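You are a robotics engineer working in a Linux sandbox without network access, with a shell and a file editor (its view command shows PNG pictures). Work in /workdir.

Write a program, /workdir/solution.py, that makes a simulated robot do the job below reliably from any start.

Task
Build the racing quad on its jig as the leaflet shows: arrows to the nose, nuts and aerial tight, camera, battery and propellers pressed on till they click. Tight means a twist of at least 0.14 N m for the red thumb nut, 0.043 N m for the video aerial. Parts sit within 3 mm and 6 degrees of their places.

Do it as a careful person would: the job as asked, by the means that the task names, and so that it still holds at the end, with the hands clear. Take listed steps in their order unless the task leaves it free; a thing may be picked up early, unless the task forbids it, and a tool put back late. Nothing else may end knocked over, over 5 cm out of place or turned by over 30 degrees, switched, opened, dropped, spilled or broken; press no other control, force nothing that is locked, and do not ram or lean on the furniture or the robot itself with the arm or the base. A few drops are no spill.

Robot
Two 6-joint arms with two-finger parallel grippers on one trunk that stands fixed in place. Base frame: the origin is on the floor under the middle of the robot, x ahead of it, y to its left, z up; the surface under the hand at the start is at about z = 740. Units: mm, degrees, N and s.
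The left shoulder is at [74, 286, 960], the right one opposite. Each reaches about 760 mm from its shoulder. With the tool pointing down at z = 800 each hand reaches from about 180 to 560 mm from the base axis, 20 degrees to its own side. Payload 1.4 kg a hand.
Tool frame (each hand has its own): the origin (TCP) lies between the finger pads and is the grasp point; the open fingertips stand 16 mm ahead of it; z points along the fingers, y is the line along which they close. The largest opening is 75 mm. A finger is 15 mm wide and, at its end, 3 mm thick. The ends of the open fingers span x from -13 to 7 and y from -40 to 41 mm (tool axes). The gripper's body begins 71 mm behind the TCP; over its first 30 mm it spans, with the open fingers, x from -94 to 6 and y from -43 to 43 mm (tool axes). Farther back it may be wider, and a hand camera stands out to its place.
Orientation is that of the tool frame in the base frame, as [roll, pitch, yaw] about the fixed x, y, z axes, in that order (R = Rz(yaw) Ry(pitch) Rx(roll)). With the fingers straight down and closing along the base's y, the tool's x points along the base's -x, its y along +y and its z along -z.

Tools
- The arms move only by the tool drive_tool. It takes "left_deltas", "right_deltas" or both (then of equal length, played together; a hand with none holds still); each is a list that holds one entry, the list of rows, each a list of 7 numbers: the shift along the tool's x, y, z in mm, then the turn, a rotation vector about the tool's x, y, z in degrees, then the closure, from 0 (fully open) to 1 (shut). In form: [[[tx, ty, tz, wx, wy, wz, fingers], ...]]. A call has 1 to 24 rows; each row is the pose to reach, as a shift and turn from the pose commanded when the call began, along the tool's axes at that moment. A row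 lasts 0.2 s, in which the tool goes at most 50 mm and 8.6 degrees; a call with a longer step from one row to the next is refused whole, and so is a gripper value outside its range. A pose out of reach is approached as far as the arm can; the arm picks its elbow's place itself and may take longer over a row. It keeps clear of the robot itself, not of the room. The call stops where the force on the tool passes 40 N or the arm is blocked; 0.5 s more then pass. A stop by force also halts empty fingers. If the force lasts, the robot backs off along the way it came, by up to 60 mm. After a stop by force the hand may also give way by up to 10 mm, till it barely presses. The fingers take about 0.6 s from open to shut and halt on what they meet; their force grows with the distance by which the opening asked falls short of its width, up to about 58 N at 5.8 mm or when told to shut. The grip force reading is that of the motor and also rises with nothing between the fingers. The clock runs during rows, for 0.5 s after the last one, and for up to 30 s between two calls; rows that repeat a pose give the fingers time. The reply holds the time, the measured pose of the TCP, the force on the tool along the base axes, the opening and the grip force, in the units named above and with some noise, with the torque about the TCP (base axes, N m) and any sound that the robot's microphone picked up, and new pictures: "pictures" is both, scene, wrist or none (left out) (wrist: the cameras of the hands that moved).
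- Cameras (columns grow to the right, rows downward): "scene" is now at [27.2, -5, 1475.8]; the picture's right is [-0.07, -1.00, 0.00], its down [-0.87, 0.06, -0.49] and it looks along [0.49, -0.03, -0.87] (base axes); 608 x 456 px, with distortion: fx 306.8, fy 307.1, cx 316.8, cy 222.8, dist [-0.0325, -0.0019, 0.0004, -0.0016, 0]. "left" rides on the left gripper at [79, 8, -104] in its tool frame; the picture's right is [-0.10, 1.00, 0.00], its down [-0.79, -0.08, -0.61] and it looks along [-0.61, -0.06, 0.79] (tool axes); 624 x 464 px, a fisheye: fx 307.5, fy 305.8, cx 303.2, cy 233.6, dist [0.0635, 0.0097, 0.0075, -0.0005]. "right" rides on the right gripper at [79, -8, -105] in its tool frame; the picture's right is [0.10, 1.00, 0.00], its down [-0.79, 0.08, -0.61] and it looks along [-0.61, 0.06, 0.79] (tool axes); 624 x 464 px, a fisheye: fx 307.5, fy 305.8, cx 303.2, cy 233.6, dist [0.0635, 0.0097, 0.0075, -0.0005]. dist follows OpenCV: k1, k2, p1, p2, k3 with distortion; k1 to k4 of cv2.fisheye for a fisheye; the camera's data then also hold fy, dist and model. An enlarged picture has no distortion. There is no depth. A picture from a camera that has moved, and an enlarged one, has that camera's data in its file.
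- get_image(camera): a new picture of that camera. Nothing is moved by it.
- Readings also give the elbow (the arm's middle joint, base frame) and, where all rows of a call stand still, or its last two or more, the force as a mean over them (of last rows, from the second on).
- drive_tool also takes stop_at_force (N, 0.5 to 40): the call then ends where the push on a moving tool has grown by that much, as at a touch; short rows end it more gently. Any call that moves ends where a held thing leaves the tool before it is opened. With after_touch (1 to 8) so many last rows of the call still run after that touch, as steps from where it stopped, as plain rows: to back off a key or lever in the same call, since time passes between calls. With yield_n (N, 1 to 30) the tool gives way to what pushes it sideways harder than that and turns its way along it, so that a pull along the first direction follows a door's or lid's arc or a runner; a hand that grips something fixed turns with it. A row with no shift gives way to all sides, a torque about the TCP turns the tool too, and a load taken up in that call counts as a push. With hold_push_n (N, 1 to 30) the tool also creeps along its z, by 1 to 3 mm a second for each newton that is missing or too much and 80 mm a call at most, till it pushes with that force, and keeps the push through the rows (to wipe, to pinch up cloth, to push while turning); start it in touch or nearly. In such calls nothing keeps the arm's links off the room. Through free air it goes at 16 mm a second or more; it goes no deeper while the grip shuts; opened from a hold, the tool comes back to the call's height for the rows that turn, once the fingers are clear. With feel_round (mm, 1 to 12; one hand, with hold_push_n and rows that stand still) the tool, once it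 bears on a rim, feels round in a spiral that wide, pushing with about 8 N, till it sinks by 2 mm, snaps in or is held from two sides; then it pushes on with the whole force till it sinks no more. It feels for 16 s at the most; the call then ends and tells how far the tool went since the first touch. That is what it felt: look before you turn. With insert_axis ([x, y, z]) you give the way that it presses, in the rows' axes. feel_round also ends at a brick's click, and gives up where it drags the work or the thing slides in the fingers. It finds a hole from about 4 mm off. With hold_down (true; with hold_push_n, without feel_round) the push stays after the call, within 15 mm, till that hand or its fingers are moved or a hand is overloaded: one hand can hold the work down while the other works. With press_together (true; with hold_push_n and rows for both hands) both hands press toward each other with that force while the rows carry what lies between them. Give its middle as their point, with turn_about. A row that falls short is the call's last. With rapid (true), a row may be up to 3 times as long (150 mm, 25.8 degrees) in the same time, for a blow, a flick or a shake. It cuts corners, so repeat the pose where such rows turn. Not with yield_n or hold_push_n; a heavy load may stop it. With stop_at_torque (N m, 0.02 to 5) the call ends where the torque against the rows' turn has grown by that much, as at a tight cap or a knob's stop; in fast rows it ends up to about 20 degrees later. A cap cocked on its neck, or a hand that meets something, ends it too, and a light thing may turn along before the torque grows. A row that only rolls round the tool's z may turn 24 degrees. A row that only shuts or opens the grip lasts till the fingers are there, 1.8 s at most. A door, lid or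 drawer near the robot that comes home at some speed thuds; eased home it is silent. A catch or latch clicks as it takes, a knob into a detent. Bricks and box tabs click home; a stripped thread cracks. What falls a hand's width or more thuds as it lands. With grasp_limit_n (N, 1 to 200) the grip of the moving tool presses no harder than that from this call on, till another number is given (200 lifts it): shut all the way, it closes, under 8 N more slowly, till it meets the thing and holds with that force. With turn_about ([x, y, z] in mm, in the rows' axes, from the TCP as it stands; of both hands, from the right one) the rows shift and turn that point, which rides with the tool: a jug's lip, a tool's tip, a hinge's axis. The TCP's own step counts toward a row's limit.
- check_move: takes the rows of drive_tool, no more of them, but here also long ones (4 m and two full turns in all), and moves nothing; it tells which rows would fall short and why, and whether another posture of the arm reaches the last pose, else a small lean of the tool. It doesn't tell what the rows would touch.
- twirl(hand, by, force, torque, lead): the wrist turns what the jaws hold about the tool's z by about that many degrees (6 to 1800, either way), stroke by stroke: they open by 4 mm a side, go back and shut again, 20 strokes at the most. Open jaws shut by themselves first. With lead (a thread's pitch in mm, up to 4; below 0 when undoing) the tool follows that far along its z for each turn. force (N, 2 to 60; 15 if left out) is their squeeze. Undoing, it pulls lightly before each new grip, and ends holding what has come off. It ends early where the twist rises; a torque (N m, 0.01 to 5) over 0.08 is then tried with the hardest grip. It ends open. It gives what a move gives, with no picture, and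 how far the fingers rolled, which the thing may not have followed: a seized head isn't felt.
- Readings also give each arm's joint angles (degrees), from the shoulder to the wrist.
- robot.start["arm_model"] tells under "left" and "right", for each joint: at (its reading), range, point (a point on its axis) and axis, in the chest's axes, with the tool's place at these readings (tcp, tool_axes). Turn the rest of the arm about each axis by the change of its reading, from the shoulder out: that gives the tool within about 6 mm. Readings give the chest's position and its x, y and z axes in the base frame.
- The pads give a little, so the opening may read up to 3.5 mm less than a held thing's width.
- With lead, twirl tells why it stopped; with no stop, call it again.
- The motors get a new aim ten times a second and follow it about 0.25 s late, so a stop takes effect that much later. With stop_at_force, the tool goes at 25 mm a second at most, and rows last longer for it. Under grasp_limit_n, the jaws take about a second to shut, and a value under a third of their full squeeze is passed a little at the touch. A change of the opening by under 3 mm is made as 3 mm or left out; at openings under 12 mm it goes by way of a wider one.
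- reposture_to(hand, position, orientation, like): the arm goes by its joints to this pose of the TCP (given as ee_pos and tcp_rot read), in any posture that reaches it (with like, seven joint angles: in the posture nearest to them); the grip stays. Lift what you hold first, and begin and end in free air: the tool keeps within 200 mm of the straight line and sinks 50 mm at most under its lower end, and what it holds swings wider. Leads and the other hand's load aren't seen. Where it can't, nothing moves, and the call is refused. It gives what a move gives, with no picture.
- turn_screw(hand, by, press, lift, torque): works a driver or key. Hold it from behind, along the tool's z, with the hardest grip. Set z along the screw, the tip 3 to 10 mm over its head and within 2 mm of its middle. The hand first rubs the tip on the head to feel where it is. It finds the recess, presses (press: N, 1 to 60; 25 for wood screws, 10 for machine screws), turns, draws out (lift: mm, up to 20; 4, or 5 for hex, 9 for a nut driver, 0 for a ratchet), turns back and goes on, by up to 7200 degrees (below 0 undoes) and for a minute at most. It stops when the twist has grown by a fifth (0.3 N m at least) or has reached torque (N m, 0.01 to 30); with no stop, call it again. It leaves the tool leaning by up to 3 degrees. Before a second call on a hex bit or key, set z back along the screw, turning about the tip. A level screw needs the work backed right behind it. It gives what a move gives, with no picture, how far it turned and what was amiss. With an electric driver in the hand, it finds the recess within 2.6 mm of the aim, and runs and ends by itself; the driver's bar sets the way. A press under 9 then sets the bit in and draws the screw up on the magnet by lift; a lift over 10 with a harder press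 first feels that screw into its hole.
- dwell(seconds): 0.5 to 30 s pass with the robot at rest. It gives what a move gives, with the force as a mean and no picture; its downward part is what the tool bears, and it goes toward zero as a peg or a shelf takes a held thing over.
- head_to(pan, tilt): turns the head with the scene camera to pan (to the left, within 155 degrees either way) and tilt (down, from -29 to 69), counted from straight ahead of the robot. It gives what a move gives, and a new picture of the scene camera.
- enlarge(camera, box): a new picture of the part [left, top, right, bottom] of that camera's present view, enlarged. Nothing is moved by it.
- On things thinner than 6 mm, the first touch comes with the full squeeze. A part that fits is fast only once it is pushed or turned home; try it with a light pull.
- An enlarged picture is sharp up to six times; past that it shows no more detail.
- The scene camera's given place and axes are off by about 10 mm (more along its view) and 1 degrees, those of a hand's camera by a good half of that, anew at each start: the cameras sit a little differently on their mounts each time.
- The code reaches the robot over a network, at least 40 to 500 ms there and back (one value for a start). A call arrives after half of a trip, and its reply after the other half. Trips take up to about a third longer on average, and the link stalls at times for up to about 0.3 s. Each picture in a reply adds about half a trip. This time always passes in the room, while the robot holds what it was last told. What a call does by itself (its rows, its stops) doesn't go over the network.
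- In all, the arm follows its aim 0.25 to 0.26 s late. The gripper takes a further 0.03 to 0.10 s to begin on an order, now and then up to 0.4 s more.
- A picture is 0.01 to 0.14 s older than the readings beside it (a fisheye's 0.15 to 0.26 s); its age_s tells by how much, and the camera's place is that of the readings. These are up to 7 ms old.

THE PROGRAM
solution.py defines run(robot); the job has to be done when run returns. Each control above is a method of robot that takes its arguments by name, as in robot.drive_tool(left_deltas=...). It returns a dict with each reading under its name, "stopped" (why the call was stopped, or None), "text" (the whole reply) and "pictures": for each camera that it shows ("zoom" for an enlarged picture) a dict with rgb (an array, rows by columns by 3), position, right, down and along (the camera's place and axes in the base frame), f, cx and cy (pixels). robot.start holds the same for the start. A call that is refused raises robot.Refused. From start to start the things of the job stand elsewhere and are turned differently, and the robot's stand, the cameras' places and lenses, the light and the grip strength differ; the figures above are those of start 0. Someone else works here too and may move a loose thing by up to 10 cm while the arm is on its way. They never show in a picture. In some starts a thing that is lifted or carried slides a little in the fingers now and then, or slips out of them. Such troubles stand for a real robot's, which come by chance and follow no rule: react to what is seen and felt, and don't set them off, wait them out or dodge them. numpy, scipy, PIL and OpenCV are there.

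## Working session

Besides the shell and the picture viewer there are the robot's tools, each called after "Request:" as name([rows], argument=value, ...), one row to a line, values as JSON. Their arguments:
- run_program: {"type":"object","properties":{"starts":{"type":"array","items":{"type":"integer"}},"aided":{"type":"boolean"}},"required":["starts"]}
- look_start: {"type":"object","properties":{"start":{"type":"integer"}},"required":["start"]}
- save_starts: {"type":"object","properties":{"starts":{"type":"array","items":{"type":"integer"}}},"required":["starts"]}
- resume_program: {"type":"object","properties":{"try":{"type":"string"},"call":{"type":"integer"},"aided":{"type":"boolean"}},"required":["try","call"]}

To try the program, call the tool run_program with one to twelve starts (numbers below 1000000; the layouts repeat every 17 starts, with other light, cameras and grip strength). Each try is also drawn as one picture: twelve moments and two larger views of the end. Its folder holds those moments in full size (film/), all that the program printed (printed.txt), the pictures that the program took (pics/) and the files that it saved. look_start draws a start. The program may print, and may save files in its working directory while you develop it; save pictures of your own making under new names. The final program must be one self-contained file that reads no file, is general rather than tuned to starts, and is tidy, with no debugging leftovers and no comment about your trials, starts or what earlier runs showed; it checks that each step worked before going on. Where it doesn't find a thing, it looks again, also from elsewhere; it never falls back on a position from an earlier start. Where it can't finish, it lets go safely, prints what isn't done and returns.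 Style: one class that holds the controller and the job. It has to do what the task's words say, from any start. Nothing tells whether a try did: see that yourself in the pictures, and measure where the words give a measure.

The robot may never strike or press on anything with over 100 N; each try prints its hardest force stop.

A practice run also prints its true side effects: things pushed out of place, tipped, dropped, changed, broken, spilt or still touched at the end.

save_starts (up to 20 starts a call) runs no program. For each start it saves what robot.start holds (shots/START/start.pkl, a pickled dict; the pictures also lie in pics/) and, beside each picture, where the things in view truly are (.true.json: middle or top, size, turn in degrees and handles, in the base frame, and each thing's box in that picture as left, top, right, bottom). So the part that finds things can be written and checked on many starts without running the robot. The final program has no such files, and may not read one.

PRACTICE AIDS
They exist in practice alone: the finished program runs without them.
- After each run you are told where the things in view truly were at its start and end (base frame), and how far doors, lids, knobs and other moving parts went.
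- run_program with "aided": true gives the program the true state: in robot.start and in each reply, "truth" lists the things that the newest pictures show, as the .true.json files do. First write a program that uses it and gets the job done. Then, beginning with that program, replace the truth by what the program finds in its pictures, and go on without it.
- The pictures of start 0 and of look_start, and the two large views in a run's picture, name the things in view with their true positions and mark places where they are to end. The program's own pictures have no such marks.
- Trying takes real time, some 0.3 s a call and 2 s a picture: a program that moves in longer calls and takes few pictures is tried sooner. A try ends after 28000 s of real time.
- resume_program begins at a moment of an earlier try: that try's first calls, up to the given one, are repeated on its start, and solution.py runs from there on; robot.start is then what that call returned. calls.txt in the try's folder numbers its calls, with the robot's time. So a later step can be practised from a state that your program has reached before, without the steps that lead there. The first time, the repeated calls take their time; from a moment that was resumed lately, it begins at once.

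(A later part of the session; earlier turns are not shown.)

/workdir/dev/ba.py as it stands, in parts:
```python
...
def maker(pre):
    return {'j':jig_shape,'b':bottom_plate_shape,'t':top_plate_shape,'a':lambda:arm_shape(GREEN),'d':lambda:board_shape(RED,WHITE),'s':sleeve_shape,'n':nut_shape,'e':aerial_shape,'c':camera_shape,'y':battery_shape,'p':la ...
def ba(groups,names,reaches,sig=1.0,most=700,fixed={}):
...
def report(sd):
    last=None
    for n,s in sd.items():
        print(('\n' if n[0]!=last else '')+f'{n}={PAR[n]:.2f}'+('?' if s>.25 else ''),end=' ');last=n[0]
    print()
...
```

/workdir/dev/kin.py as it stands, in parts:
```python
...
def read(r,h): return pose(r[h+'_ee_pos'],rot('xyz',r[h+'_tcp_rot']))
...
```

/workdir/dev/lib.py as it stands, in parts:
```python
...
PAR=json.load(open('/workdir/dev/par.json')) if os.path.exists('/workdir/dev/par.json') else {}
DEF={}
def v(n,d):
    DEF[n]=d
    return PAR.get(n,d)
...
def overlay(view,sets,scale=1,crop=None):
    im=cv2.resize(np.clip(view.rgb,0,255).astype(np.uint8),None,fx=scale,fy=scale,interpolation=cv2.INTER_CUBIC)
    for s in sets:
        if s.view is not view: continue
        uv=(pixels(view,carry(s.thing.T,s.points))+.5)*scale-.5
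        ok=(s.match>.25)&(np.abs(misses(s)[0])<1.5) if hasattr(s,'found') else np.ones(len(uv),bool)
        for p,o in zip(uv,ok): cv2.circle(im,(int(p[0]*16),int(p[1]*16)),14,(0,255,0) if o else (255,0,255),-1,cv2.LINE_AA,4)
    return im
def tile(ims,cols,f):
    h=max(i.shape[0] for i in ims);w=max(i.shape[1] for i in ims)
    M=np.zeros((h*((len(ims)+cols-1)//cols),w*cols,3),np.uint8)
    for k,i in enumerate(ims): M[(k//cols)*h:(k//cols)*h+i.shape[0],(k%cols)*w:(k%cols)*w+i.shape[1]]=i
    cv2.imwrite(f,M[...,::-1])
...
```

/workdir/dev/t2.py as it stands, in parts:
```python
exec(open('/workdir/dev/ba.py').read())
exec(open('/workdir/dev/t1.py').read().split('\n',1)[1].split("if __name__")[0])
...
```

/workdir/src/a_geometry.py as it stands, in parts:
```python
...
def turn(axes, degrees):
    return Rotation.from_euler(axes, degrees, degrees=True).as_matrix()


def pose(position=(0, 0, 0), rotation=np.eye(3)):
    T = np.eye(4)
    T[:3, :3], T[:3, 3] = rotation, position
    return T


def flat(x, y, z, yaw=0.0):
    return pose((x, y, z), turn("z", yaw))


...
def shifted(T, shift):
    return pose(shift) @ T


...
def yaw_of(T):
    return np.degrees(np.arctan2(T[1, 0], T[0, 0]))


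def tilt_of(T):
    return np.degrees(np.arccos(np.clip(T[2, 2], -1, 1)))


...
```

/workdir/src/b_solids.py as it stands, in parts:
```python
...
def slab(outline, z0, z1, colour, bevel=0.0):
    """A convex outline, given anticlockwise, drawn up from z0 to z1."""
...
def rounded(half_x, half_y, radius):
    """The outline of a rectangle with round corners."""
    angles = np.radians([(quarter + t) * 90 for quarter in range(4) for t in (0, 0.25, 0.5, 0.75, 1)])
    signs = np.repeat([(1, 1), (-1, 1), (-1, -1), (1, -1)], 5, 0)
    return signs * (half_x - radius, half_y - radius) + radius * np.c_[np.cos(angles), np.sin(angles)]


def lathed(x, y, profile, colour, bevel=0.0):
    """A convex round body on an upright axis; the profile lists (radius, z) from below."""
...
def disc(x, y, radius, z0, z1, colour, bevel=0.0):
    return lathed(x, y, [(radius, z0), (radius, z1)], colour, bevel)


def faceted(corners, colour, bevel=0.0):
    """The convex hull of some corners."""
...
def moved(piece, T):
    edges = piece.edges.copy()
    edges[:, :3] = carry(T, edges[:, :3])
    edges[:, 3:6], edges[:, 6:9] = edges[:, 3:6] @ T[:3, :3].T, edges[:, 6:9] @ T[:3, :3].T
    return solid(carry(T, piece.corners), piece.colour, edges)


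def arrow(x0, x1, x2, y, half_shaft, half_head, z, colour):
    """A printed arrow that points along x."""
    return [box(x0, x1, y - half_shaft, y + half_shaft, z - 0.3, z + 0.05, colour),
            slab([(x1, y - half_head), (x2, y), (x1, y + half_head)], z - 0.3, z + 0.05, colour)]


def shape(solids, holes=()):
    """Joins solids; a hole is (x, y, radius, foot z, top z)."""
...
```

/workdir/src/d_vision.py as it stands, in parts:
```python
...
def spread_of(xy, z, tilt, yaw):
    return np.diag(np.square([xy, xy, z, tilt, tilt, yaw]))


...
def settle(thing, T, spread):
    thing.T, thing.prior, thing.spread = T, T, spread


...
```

View /workdir/v/a.png

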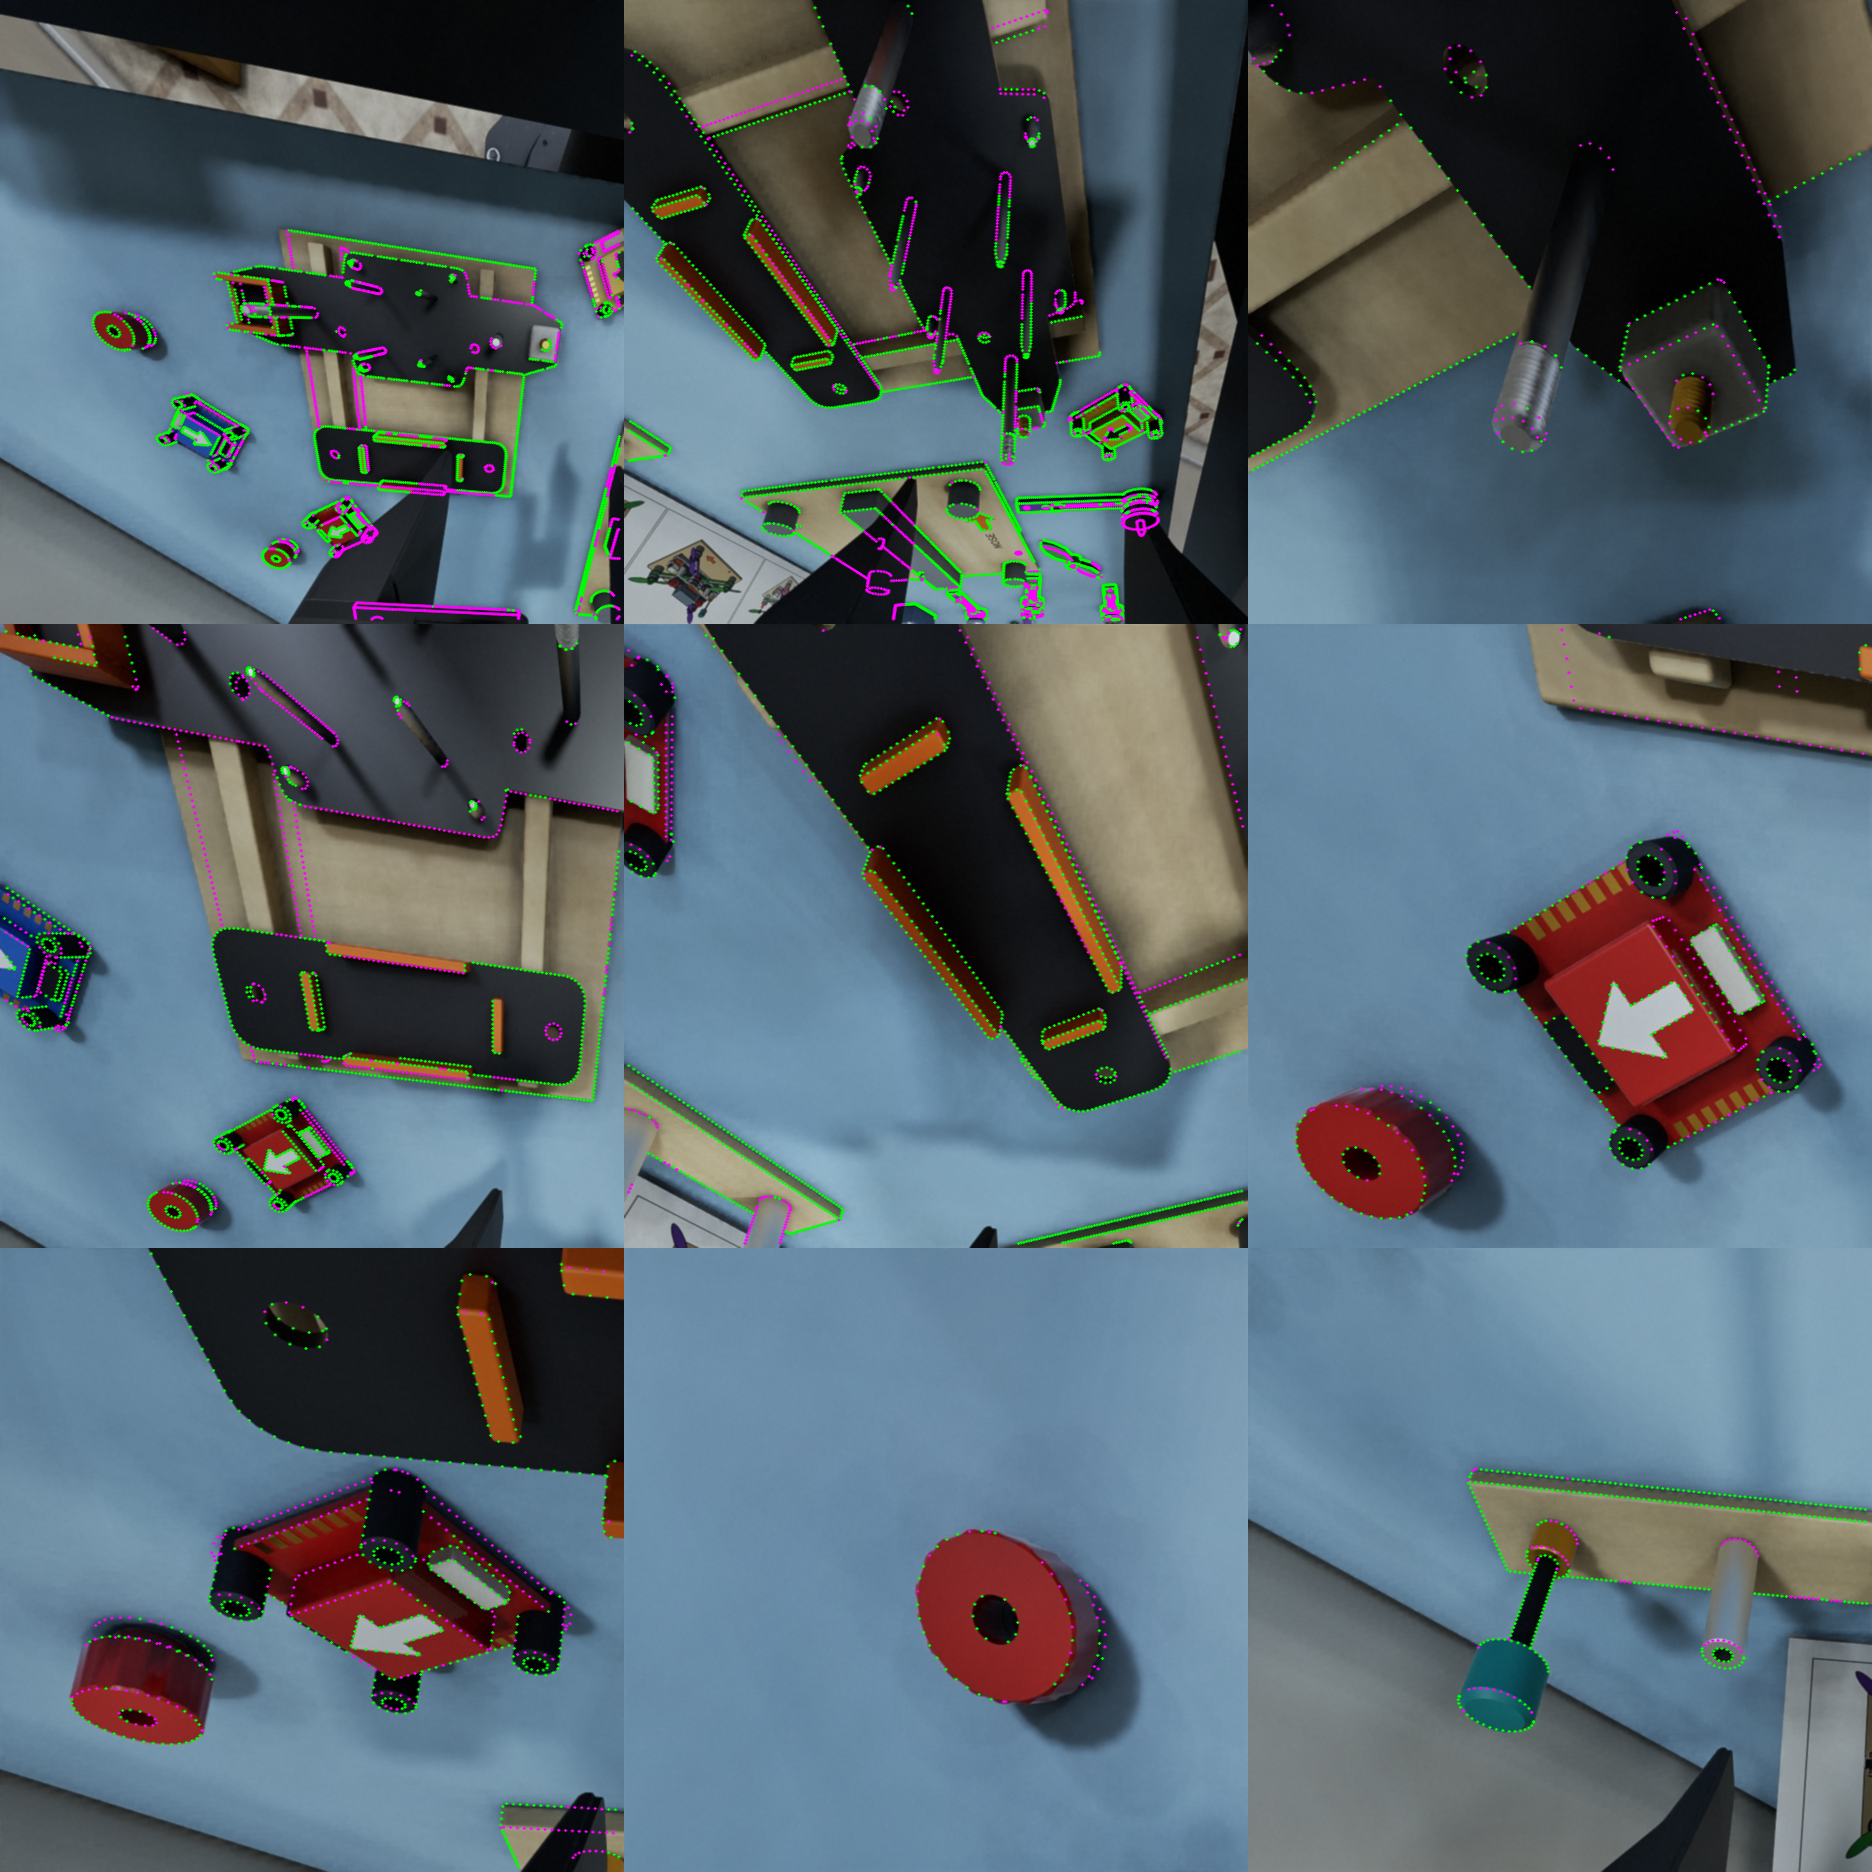

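View /workdir/v/b.png

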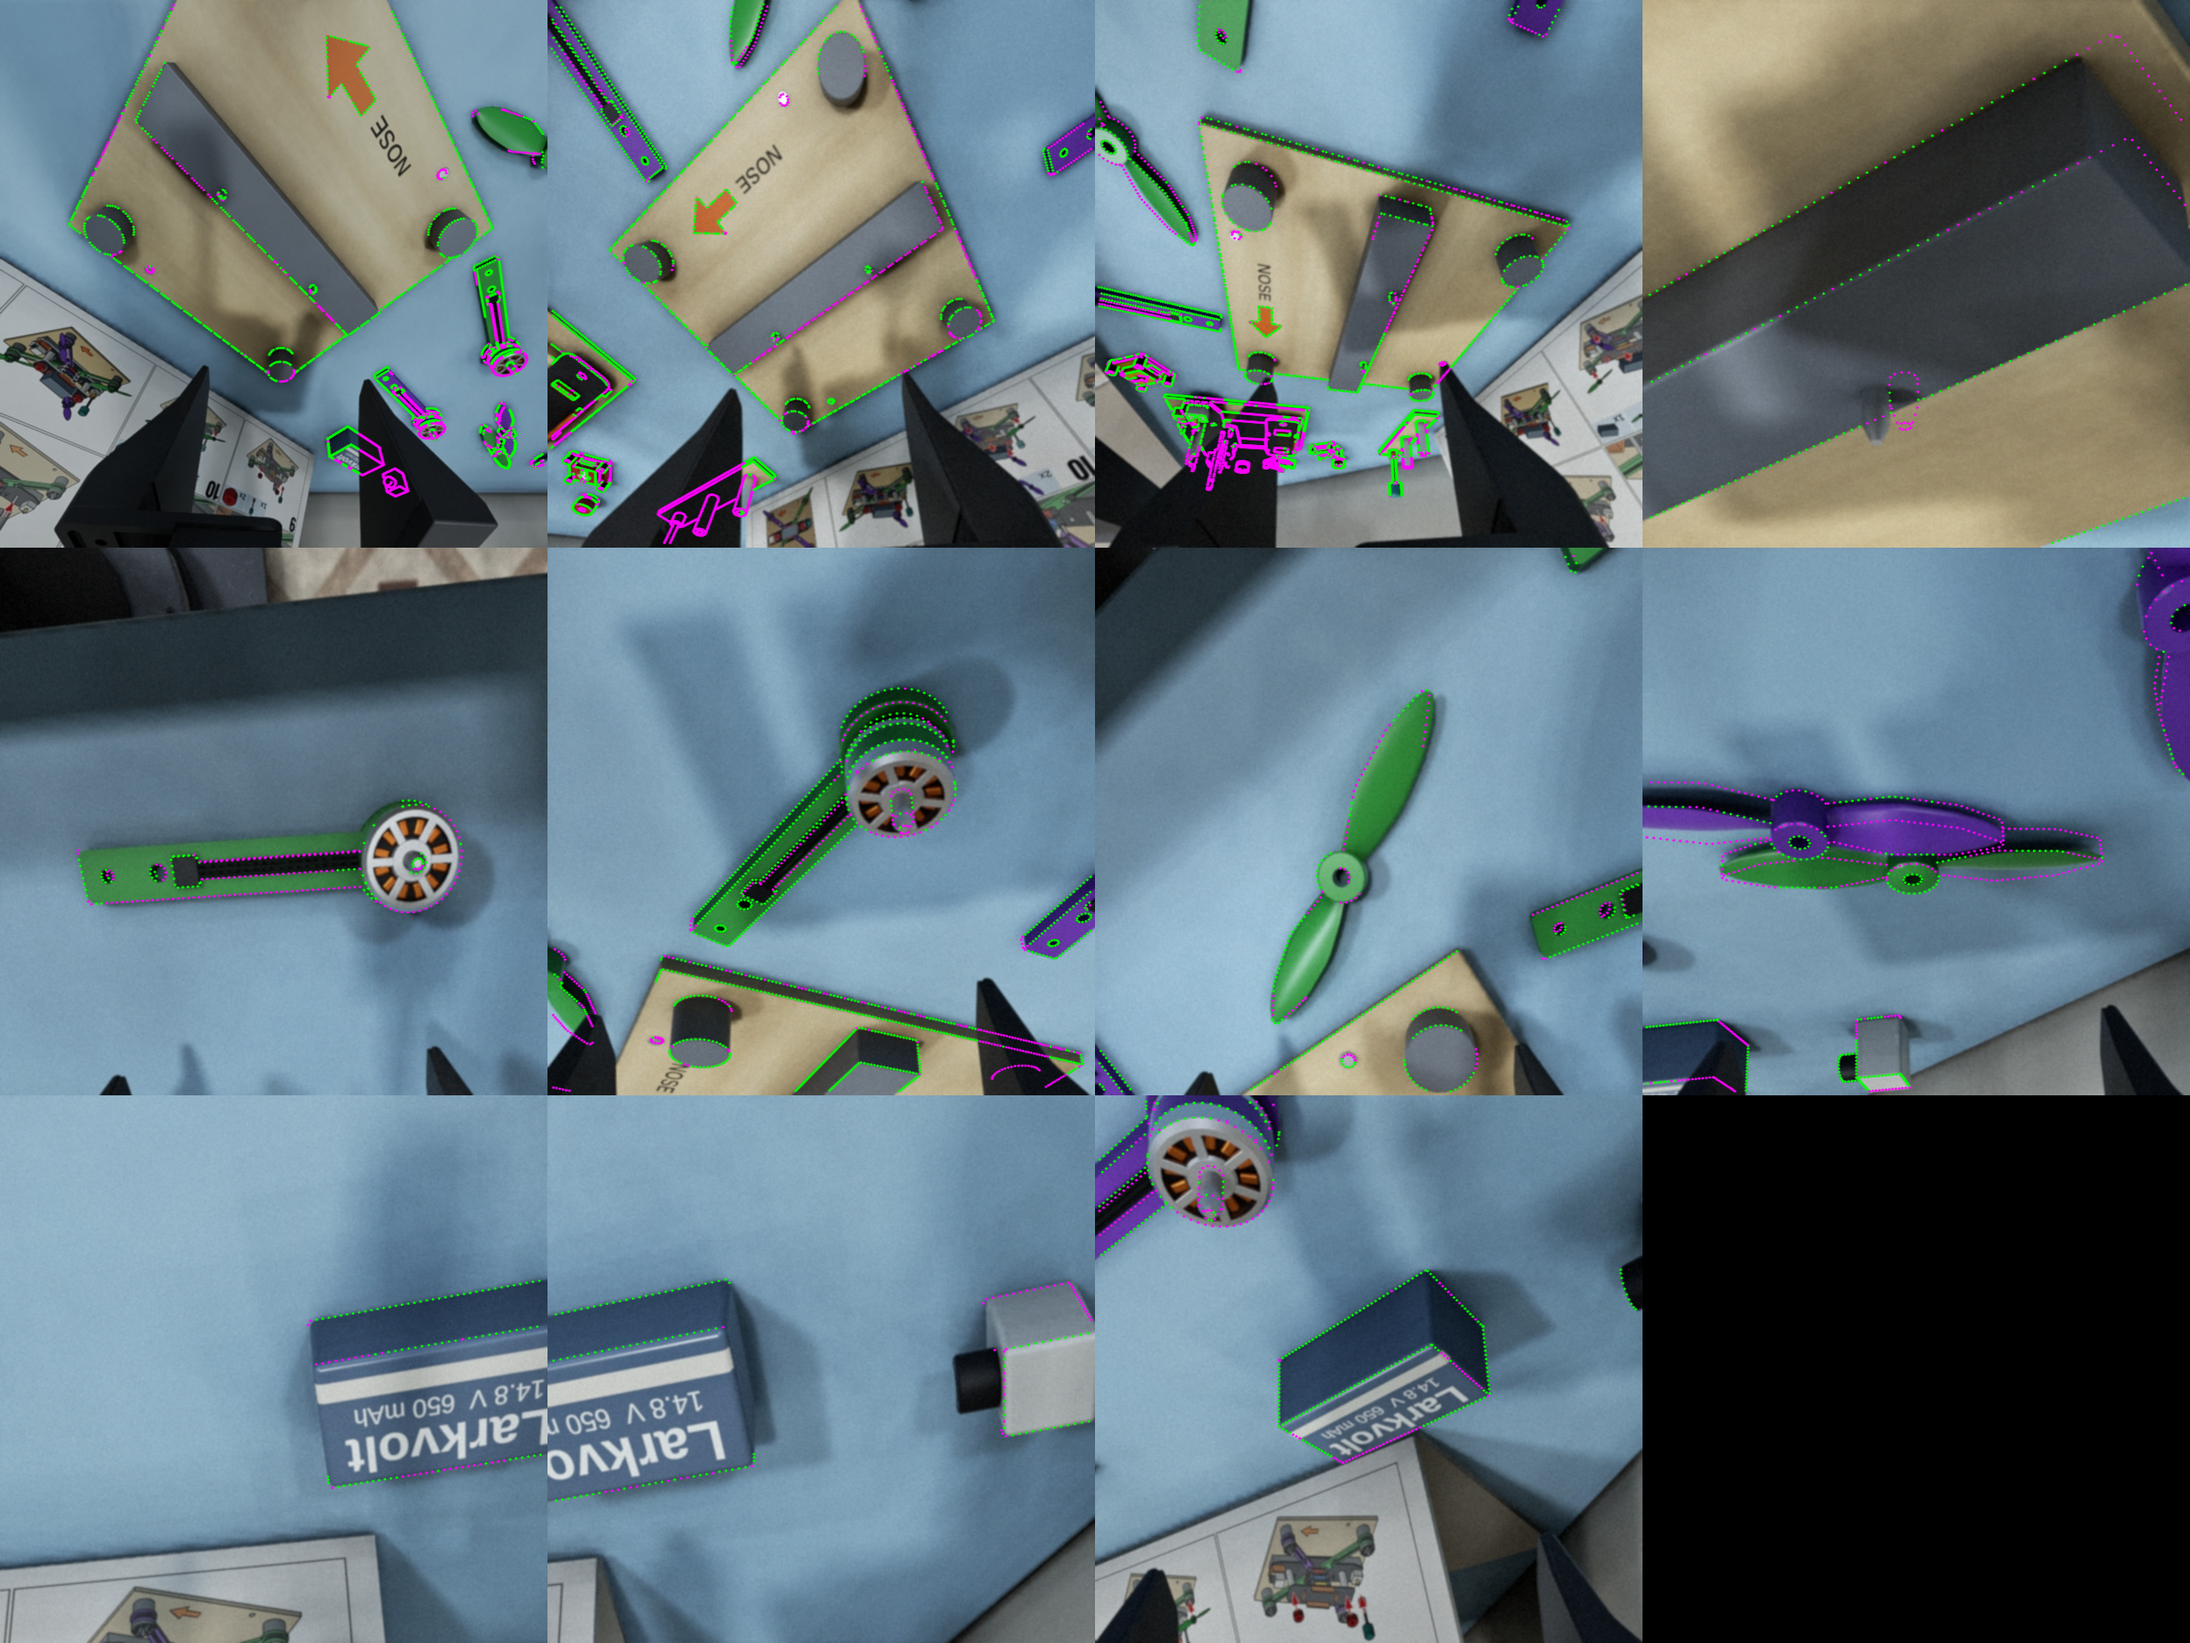

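```bash
cd /workdir; cat > src/c_parts.py <<'E'

# ---------------------------------------------------------------- the kit
# Each part's frame has its origin on its underside, z up, and x towards the nose (an arm's: towards its motor).

TABLE_BLUE, WOOD, GREY, BLACK = (130, 168, 198), (190, 170, 130), (102, 107, 120), (30, 31, 36)
ORANGE, RED, BLUE, YELLOW = (200, 95, 30), (165, 28, 30), (20, 65, 160), (190, 150, 30)
GREEN, PURPLE, TEAL, BRASS = (45, 125, 45), (88, 35, 150), (20, 125, 135), (175, 125, 25)
WHITE, STEEL, SLATE, DARK_STEEL = (200, 204, 204), (172, 176, 184), (68, 96, 135), (85, 87, 92)
CORNERS = ((1, 1), (-1, 1), (-1, -1), (1, -1))
STACK, STUD, SOCKET, MOTOR = 15.25, 52.0, -78.0, 83.1


def jig_shape():
    return shape([
        box(-95, 95, -95, 95, 0, 6, WOOD, 0.5),
        box(-86, 86, -14, 14, 6, 22, GREY, 0.5),
        *[disc(74 * i, 74 * j, 11, 6, 24.5, GREY, 0.3) for i, j in CORNERS],
        *[lathed(38 * i, 8, [(v('j.pr', 2), 22), (v('j.pr', 2), v('j.p1', 26)), (v('j.pt', 0.8), v('j.p2', 30))], GREY) for i in (-1, 1)],
        *arrow(8, 25, 42, -70, 4.4, 12.3, 6, ORANGE)])


def bottom_plate_shape():
    wing = [(34, 18), (v('b.w1', 31.8), v('b.wy1', 27.8)), (v('b.w2', 30.2), v('b.wy2', 30.2)), (v('b.w3', 27.4), 31)]
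    wing += [(-x, y) for x, y in wing[::-1]]
    c0, c1, cw, ch, wall = v('b.c0', 64.5), v('b.c1', 89.5), v('b.cw', 12.8), v('b.ch', 16.5), v('b.wall', 2.8)
    x0, x1, x2, x3, e0, e1 = -88, -70, v('b.x2', 75), v('b.x3', 91), 12, v('b.e2', 14)
    return shape([
        slab([(x0, -e0), (x1, -19), (x2, -19), (x3, -e1), (x3, e1), (x2, 19), (x1, 19), (x0, e0)], 0, 2.5, BLACK),
        slab(wing + [(-x, -y) for x, y in wing], 0, 2.5, BLACK),
        *[lathed(STACK * i, STACK * j, [(1.5, 2.5), (1.5, v('b.p1', 38.5)), (v('b.pt', 0.7), v('b.p2', 43))], DARK_STEEL) for i, j in CORNERS],
        *[lathed(25.5 * i, 25.5 * j, [(v('b.qr', 1.9), 2.5), (v('b.qr', 1.9), v('b.q1', 8)), (0.8, v('b.q2', 11.5))], DARK_STEEL) for i, j in CORNERS],
        *[disc(STUD * i, 0, 2.5, 2.5, 44.5, DARK_STEEL) for i in (-1, 1)],
        *[lathed(STUD * i, 0, [(2.5, 44.5), (2.5, v('b.s2', 55.3)), (v('b.sr3', 1.8), v('b.s3', 56.5))], STEEL) for i in (-1, 1)],
        box(SOCKET - 8, SOCKET + 8, -9, 9, 2.5, 14.5, (135, 137, 138), 1.2),
        lathed(SOCKET, 0, [(3, 14.5), (3, v('b.m1', 22.3)), (v('b.mr2', 2.2), v('b.m2', 23.5))], BRASS),
        box(c0, c1, cw - wall, cw, 2.5, ch, ORANGE, 0.3), box(c0, c1, -cw, wall - cw, 2.5, ch, ORANGE, 0.3),
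        box(c0, c0 + wall, wall - cw, cw - wall, 2.5, ch, ORANGE, 0.3),
        box(c1 - wall, c1, wall - cw, cw - wall, 2.5, v('b.ch2', 8), ORANGE, 0.3)],
        [(38 * i, 8, 2.4, 0, 2.5) for i in (-1, 1)])


def arm_shape(colour):
    return shape([
        box(-7, MOTOR - 10, -7, 7, 0, 5, colour, 0.3),
        disc(MOTOR, 0, v('a.pad', 13.8), 0, 5, colour, 0.3),
        disc(MOTOR, 0, 11, 5, 8.5, DARK_STEEL),
        disc(MOTOR, 0, 12.5, 8.5, 10.6, STEEL), disc(MOTOR, 0, 12.5, 10.6, 16, colour),
        lathed(MOTOR, 0, [(12.5, 16), (12.5, v('a.z3', 19)), (v('a.r3', 11.7), v('a.z4', 20))], STEEL),
        lathed(MOTOR, 0, [(2.4, v('a.z4', 20)), (2.4, v('a.s1', 27.3)), (v('a.st', 1.2), 30)], (140, 144, 150)),
        box(19, 26, -4, 4, 5, v('a.cz', 6.6), BLACK, 0.3),
        box(26, MOTOR - 10, -2.3, 2.3, 5, v('a.lz', 6.6), BLACK, 0.6)],
        [(0, 0, v('a.h0', 1.8), 0, 5), (14.45, 0, v('a.h1', 2.3), 0, 5)])


def board_shape(colour, ink):
    h, z0, z1, top = v('d.h', 18), v('d.z0', 2), v('d.z1', 3.8), v('d.top', 11.5)
    return shape([
        slab(rounded(h, h, 3), z0, z1, colour),
        box(-v('d.cx', 10.5), v('d.cx', 10.5), -v('d.c', 10.5), v('d.c', 10.5), z1, top, colour, 0.5),
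        *[disc(STACK * i, STACK * j, 3.55, 0, 12, BLACK, 0.3) for i, j in CORNERS],
        box(-17.2, -12.3, -6, 6, z1, 6.8, WHITE, 0.3), box(12.3, 17.2, -6, 6, z1, 6.8, BLACK, 0.3),
        *arrow(-8.6, 0, 8.7, 0, 2.3, 6.3, top, ink)],
        [(STACK * i, STACK * j, 1.9, 0, 12) for i, j in CORNERS])


def top_plate_shape():
    return shape([
        slab(rounded(63, 19, 8), 0, 2, BLACK),
        *[box(-22, 22, *sorted((16 * i, 19 * i)), 2, 11, ORANGE, 0.5) for i in (-1, 1)],
        *[box(*sorted((30.5 * i, 33.5 * i)), -9, 9, 2, 7, ORANGE, 0.5) for i in (-1, 1)]],
        [(STUD * i, 0, 3, 0, 2) for i in (-1, 1)])


def sleeve_shape():
    return shape([disc(0, 0, 6, 0, 42, STEEL, 0.5)], [(0, 0, v('s.hr', 2.85), 0, 42)])


def nut_shape():
    return shape([disc(0, 0, v('n.r0', 7), 0, v('n.z0', 4), BLACK), disc(0, 0, 9.7, v('n.z0', 4), 14, RED, 0.3)], [(0, 0, 2.8, 0, 14)])


def aerial_shape():
    z0, z1 = v('e.z0', 11.5), v('e.z1', 50.5)
    return shape([disc(0, 0, 6, 0, z0, BRASS, 0.5), disc(0, 0, 2.7, z0, z1, BLACK),
                  lathed(0, 0, [(v('e.r2', 8.8), z1), (v('e.r2', 8.8), v('e.z2', 66)), (v('e.r3', 7), v('e.z3', 68.5))], TEAL)])


def camera_shape():
    lens = moved(disc(0, 0, v('c.r', 6), v('c.l', 9.5), v('c.lx', 18), BLACK, 0.5), pose((0, 0, v('c.lz', 18)), turn("y", 90)))
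    return shape([box(-v('c.l', 9.5), v('c.l', 9.5), -v('c.w', 9.5), v('c.w', 9.5), 0, v('c.z', 26), WHITE, 1.2), lens])


def battery_shape():
    l, w, z = v('y.l', 30), v('y.w', 15.5), v('y.z', 26)
    return shape([box(-l, l, -w, w, 0, z, SLATE, 1.8), box(1.5 - l, l - 1.5, v('y.s0', -11.5), v('y.s1', -6.5), z - 0.3, z + 0.05, WHITE)])


def propeller_shape(colour, twist):
    stations = [(6, v('p.w0', 2.5), v('p.h0', 2.5)), (v('p.x1', 15), v('p.w1', 5.6), v('p.h1', 3.5)), (v('p.x2', 26), v('p.w2', 6.8), v('p.h2', 3)),
                (v('p.x3', 39), v('p.w3', 5.3), v('p.h3', 1.7)), (v('p.l', 51), v('p.w4', 1), 0.3)]
    blade = faceted([(x, w * i, v('p.z', 4.5) + h * i * twist + k) for x, w, h in stations for i in (-1, 1) for k in (-0.2, 0.2)], colour)
    return shape([disc(0, 0, 7, 0, 10, colour, 0.4), blade, moved(blade, flat(0, 0, 0, 180))], [(0, 0, 2.5, 0, 10)])


def tray_shape():
    return shape([box(-v('r.l', 70), v('r.l', 70), -75, 75, 0, 4, WOOD, 0.5),
                  *[box(v('r.x', 48) * i - 4, v('r.x', 48) * i + 4, -70, 70, 4, 14, WOOD, 0.5) for i in (-1, 1)]])


def rack_shape():
    return shape([box(-75, 75, -16, 16, 0, 6, WOOD, 0.5)])


def make_forms():
    return {"jig": jig_shape(), "bottom plate": bottom_plate_shape(), "top plate": top_plate_shape(),
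            "green arm": arm_shape(GREEN), "purple arm": arm_shape(PURPLE),
            "red board": board_shape(RED, WHITE), "blue board": board_shape(BLUE, WHITE),
            "yellow board": board_shape(YELLOW, BLACK), "sleeve": sleeve_shape(), "nut": nut_shape(),
            "aerial": aerial_shape(), "camera": camera_shape(), "battery": battery_shape(),
            "green propeller": propeller_shape(GREEN, 1), "purple propeller": propeller_shape(PURPLE, -1),
            "tray": tray_shape(), "rack": rack_shape()}
E
sed -i 's/propeller_shape(GREEN)/propeller_shape(GREEN,1)/; s/.p.:\[.green propeller.,.purple propeller.\]/"p":["green propeller"]/' dev/ba.py
cat > dev/t3.py <<'E'
exec(open('/workdir/dev/ba.py').read())
make_forms()
V,W,P=pickle.load(open('/workdir/dev/ba9b.pkl','rb'))
for x in V[:6]:
    if hasattr(x,'link'): x.link=V[1]
PAR.clear()
for b in W:
    if b.name=='tray': settle(b,flat(279,-205,740,-90),spread_of(1,.1,.1,.5))
names=[n for n in DEF]
x=[x for x in V[6:] if x.i==75][0]
x.T=shifted(x.T,(0,7,0))
F=make_forms()
for b in W:b.form=F[b.name]
keep=W[0].spread;W[0].spread=None;fit([x],W[:1],W,24);W[0].spread=keep
sets,sd=ba([(V,W)],names,[2,1.5,1,.7,.5,.5],sig=.7)
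report(sd)
for b in W[-4:]: print(b.name,b.T[:3,3],yaw_of(b.T).round(1),tilt_of(b.T).round(1),end='; ')
pickle.dump((V,W,PAR),open('/workdir/dev/ba9c.pkl','wb'))
tile([overlay(x,sets) for x in V[6:] if x.i in(13,45,75,91,95,107)],3,'/workdir/v/a.png')
E
python dev/t3.py
```

```text
reach 2 n 25676 med 0.242 in 0.896
reach 1.5 n 25634 med 0.221 in 0.908
reach 1 n 25701 med 0.216 in 0.912
reach 0.7 n 25678 med 0.216 in 0.914
reach 0.5 n 25754 med 0.213 in 0.915
reach 0.5 n 25759 med 0.21 in 0.915

j.pr=2.03 j.p1=25.92? j.pt=0.94 j.p2=30.35? 
b.w1=31.80? b.wy1=27.83? b.w2=30.18? b.wy2=30.39 b.w3=27.49? b.c0=64.60 b.c1=89.61? b.cw=12.84 b.ch=15.85? b.wall=2.85 b.x2=74.86? b.x3=91.02? b.e2=13.92 b.p1=38.53? b.pt=0.64 b.p2=43.10 b.qr=1.99 b.q1=7.92? b.q2=11.56 b.s2=55.35? b.sr3=1.52 b.s3=56.75 b.m1=22.13? b.mr2=2.04 b.m2=23.55 b.ch2=8.32? 
a.pad=13.67 a.z3=19.14? a.r3=12.48 a.z4=19.76 a.s1=27.36? a.st=1.02 a.cz=6.40 a.lz=6.84 a.h0=1.70 a.h1=2.20 
d.h=18.54 d.z0=0.83 d.z1=4.15 d.top=11.49 d.cx=10.60 d.c=10.24 
s.hr=2.72 
n.r0=7.14 n.z0=4.13 
e.z0=11.50? e.z1=50.72? e.r2=8.89 e.z2=66.64? e.r3=7.14? e.z3=68.60? 
c.r=5.77 c.l=9.48 c.lx=18.25 c.lz=18.13? c.w=9.71 c.z=26.49? 
y.l=29.74 y.w=15.58 y.z=25.88 y.s0=-10.94 y.s1=-6.39 
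p.w0=3.58 p.h0=2.63? p.x1=14.90? p.w1=5.86 p.h1=2.85 p.x2=25.53? p.w2=7.03 p.h2=2.58 p.x3=39.35? p.w3=5.84 p.h3=1.65 p.l=51.08 p.w4=1.74 p.z=4.68 
r.l=69.91 r.x=47.06 
battery [483.82 262.13 739.99] -86.6 0.0; camera [486.97 355.87 740.01] -86.4 0.0; tray [ 278.9  -204.78  739.92] -90.0 0.0; rack [ 493.78 -189.73  739.96] -90.0 0.0; 
```

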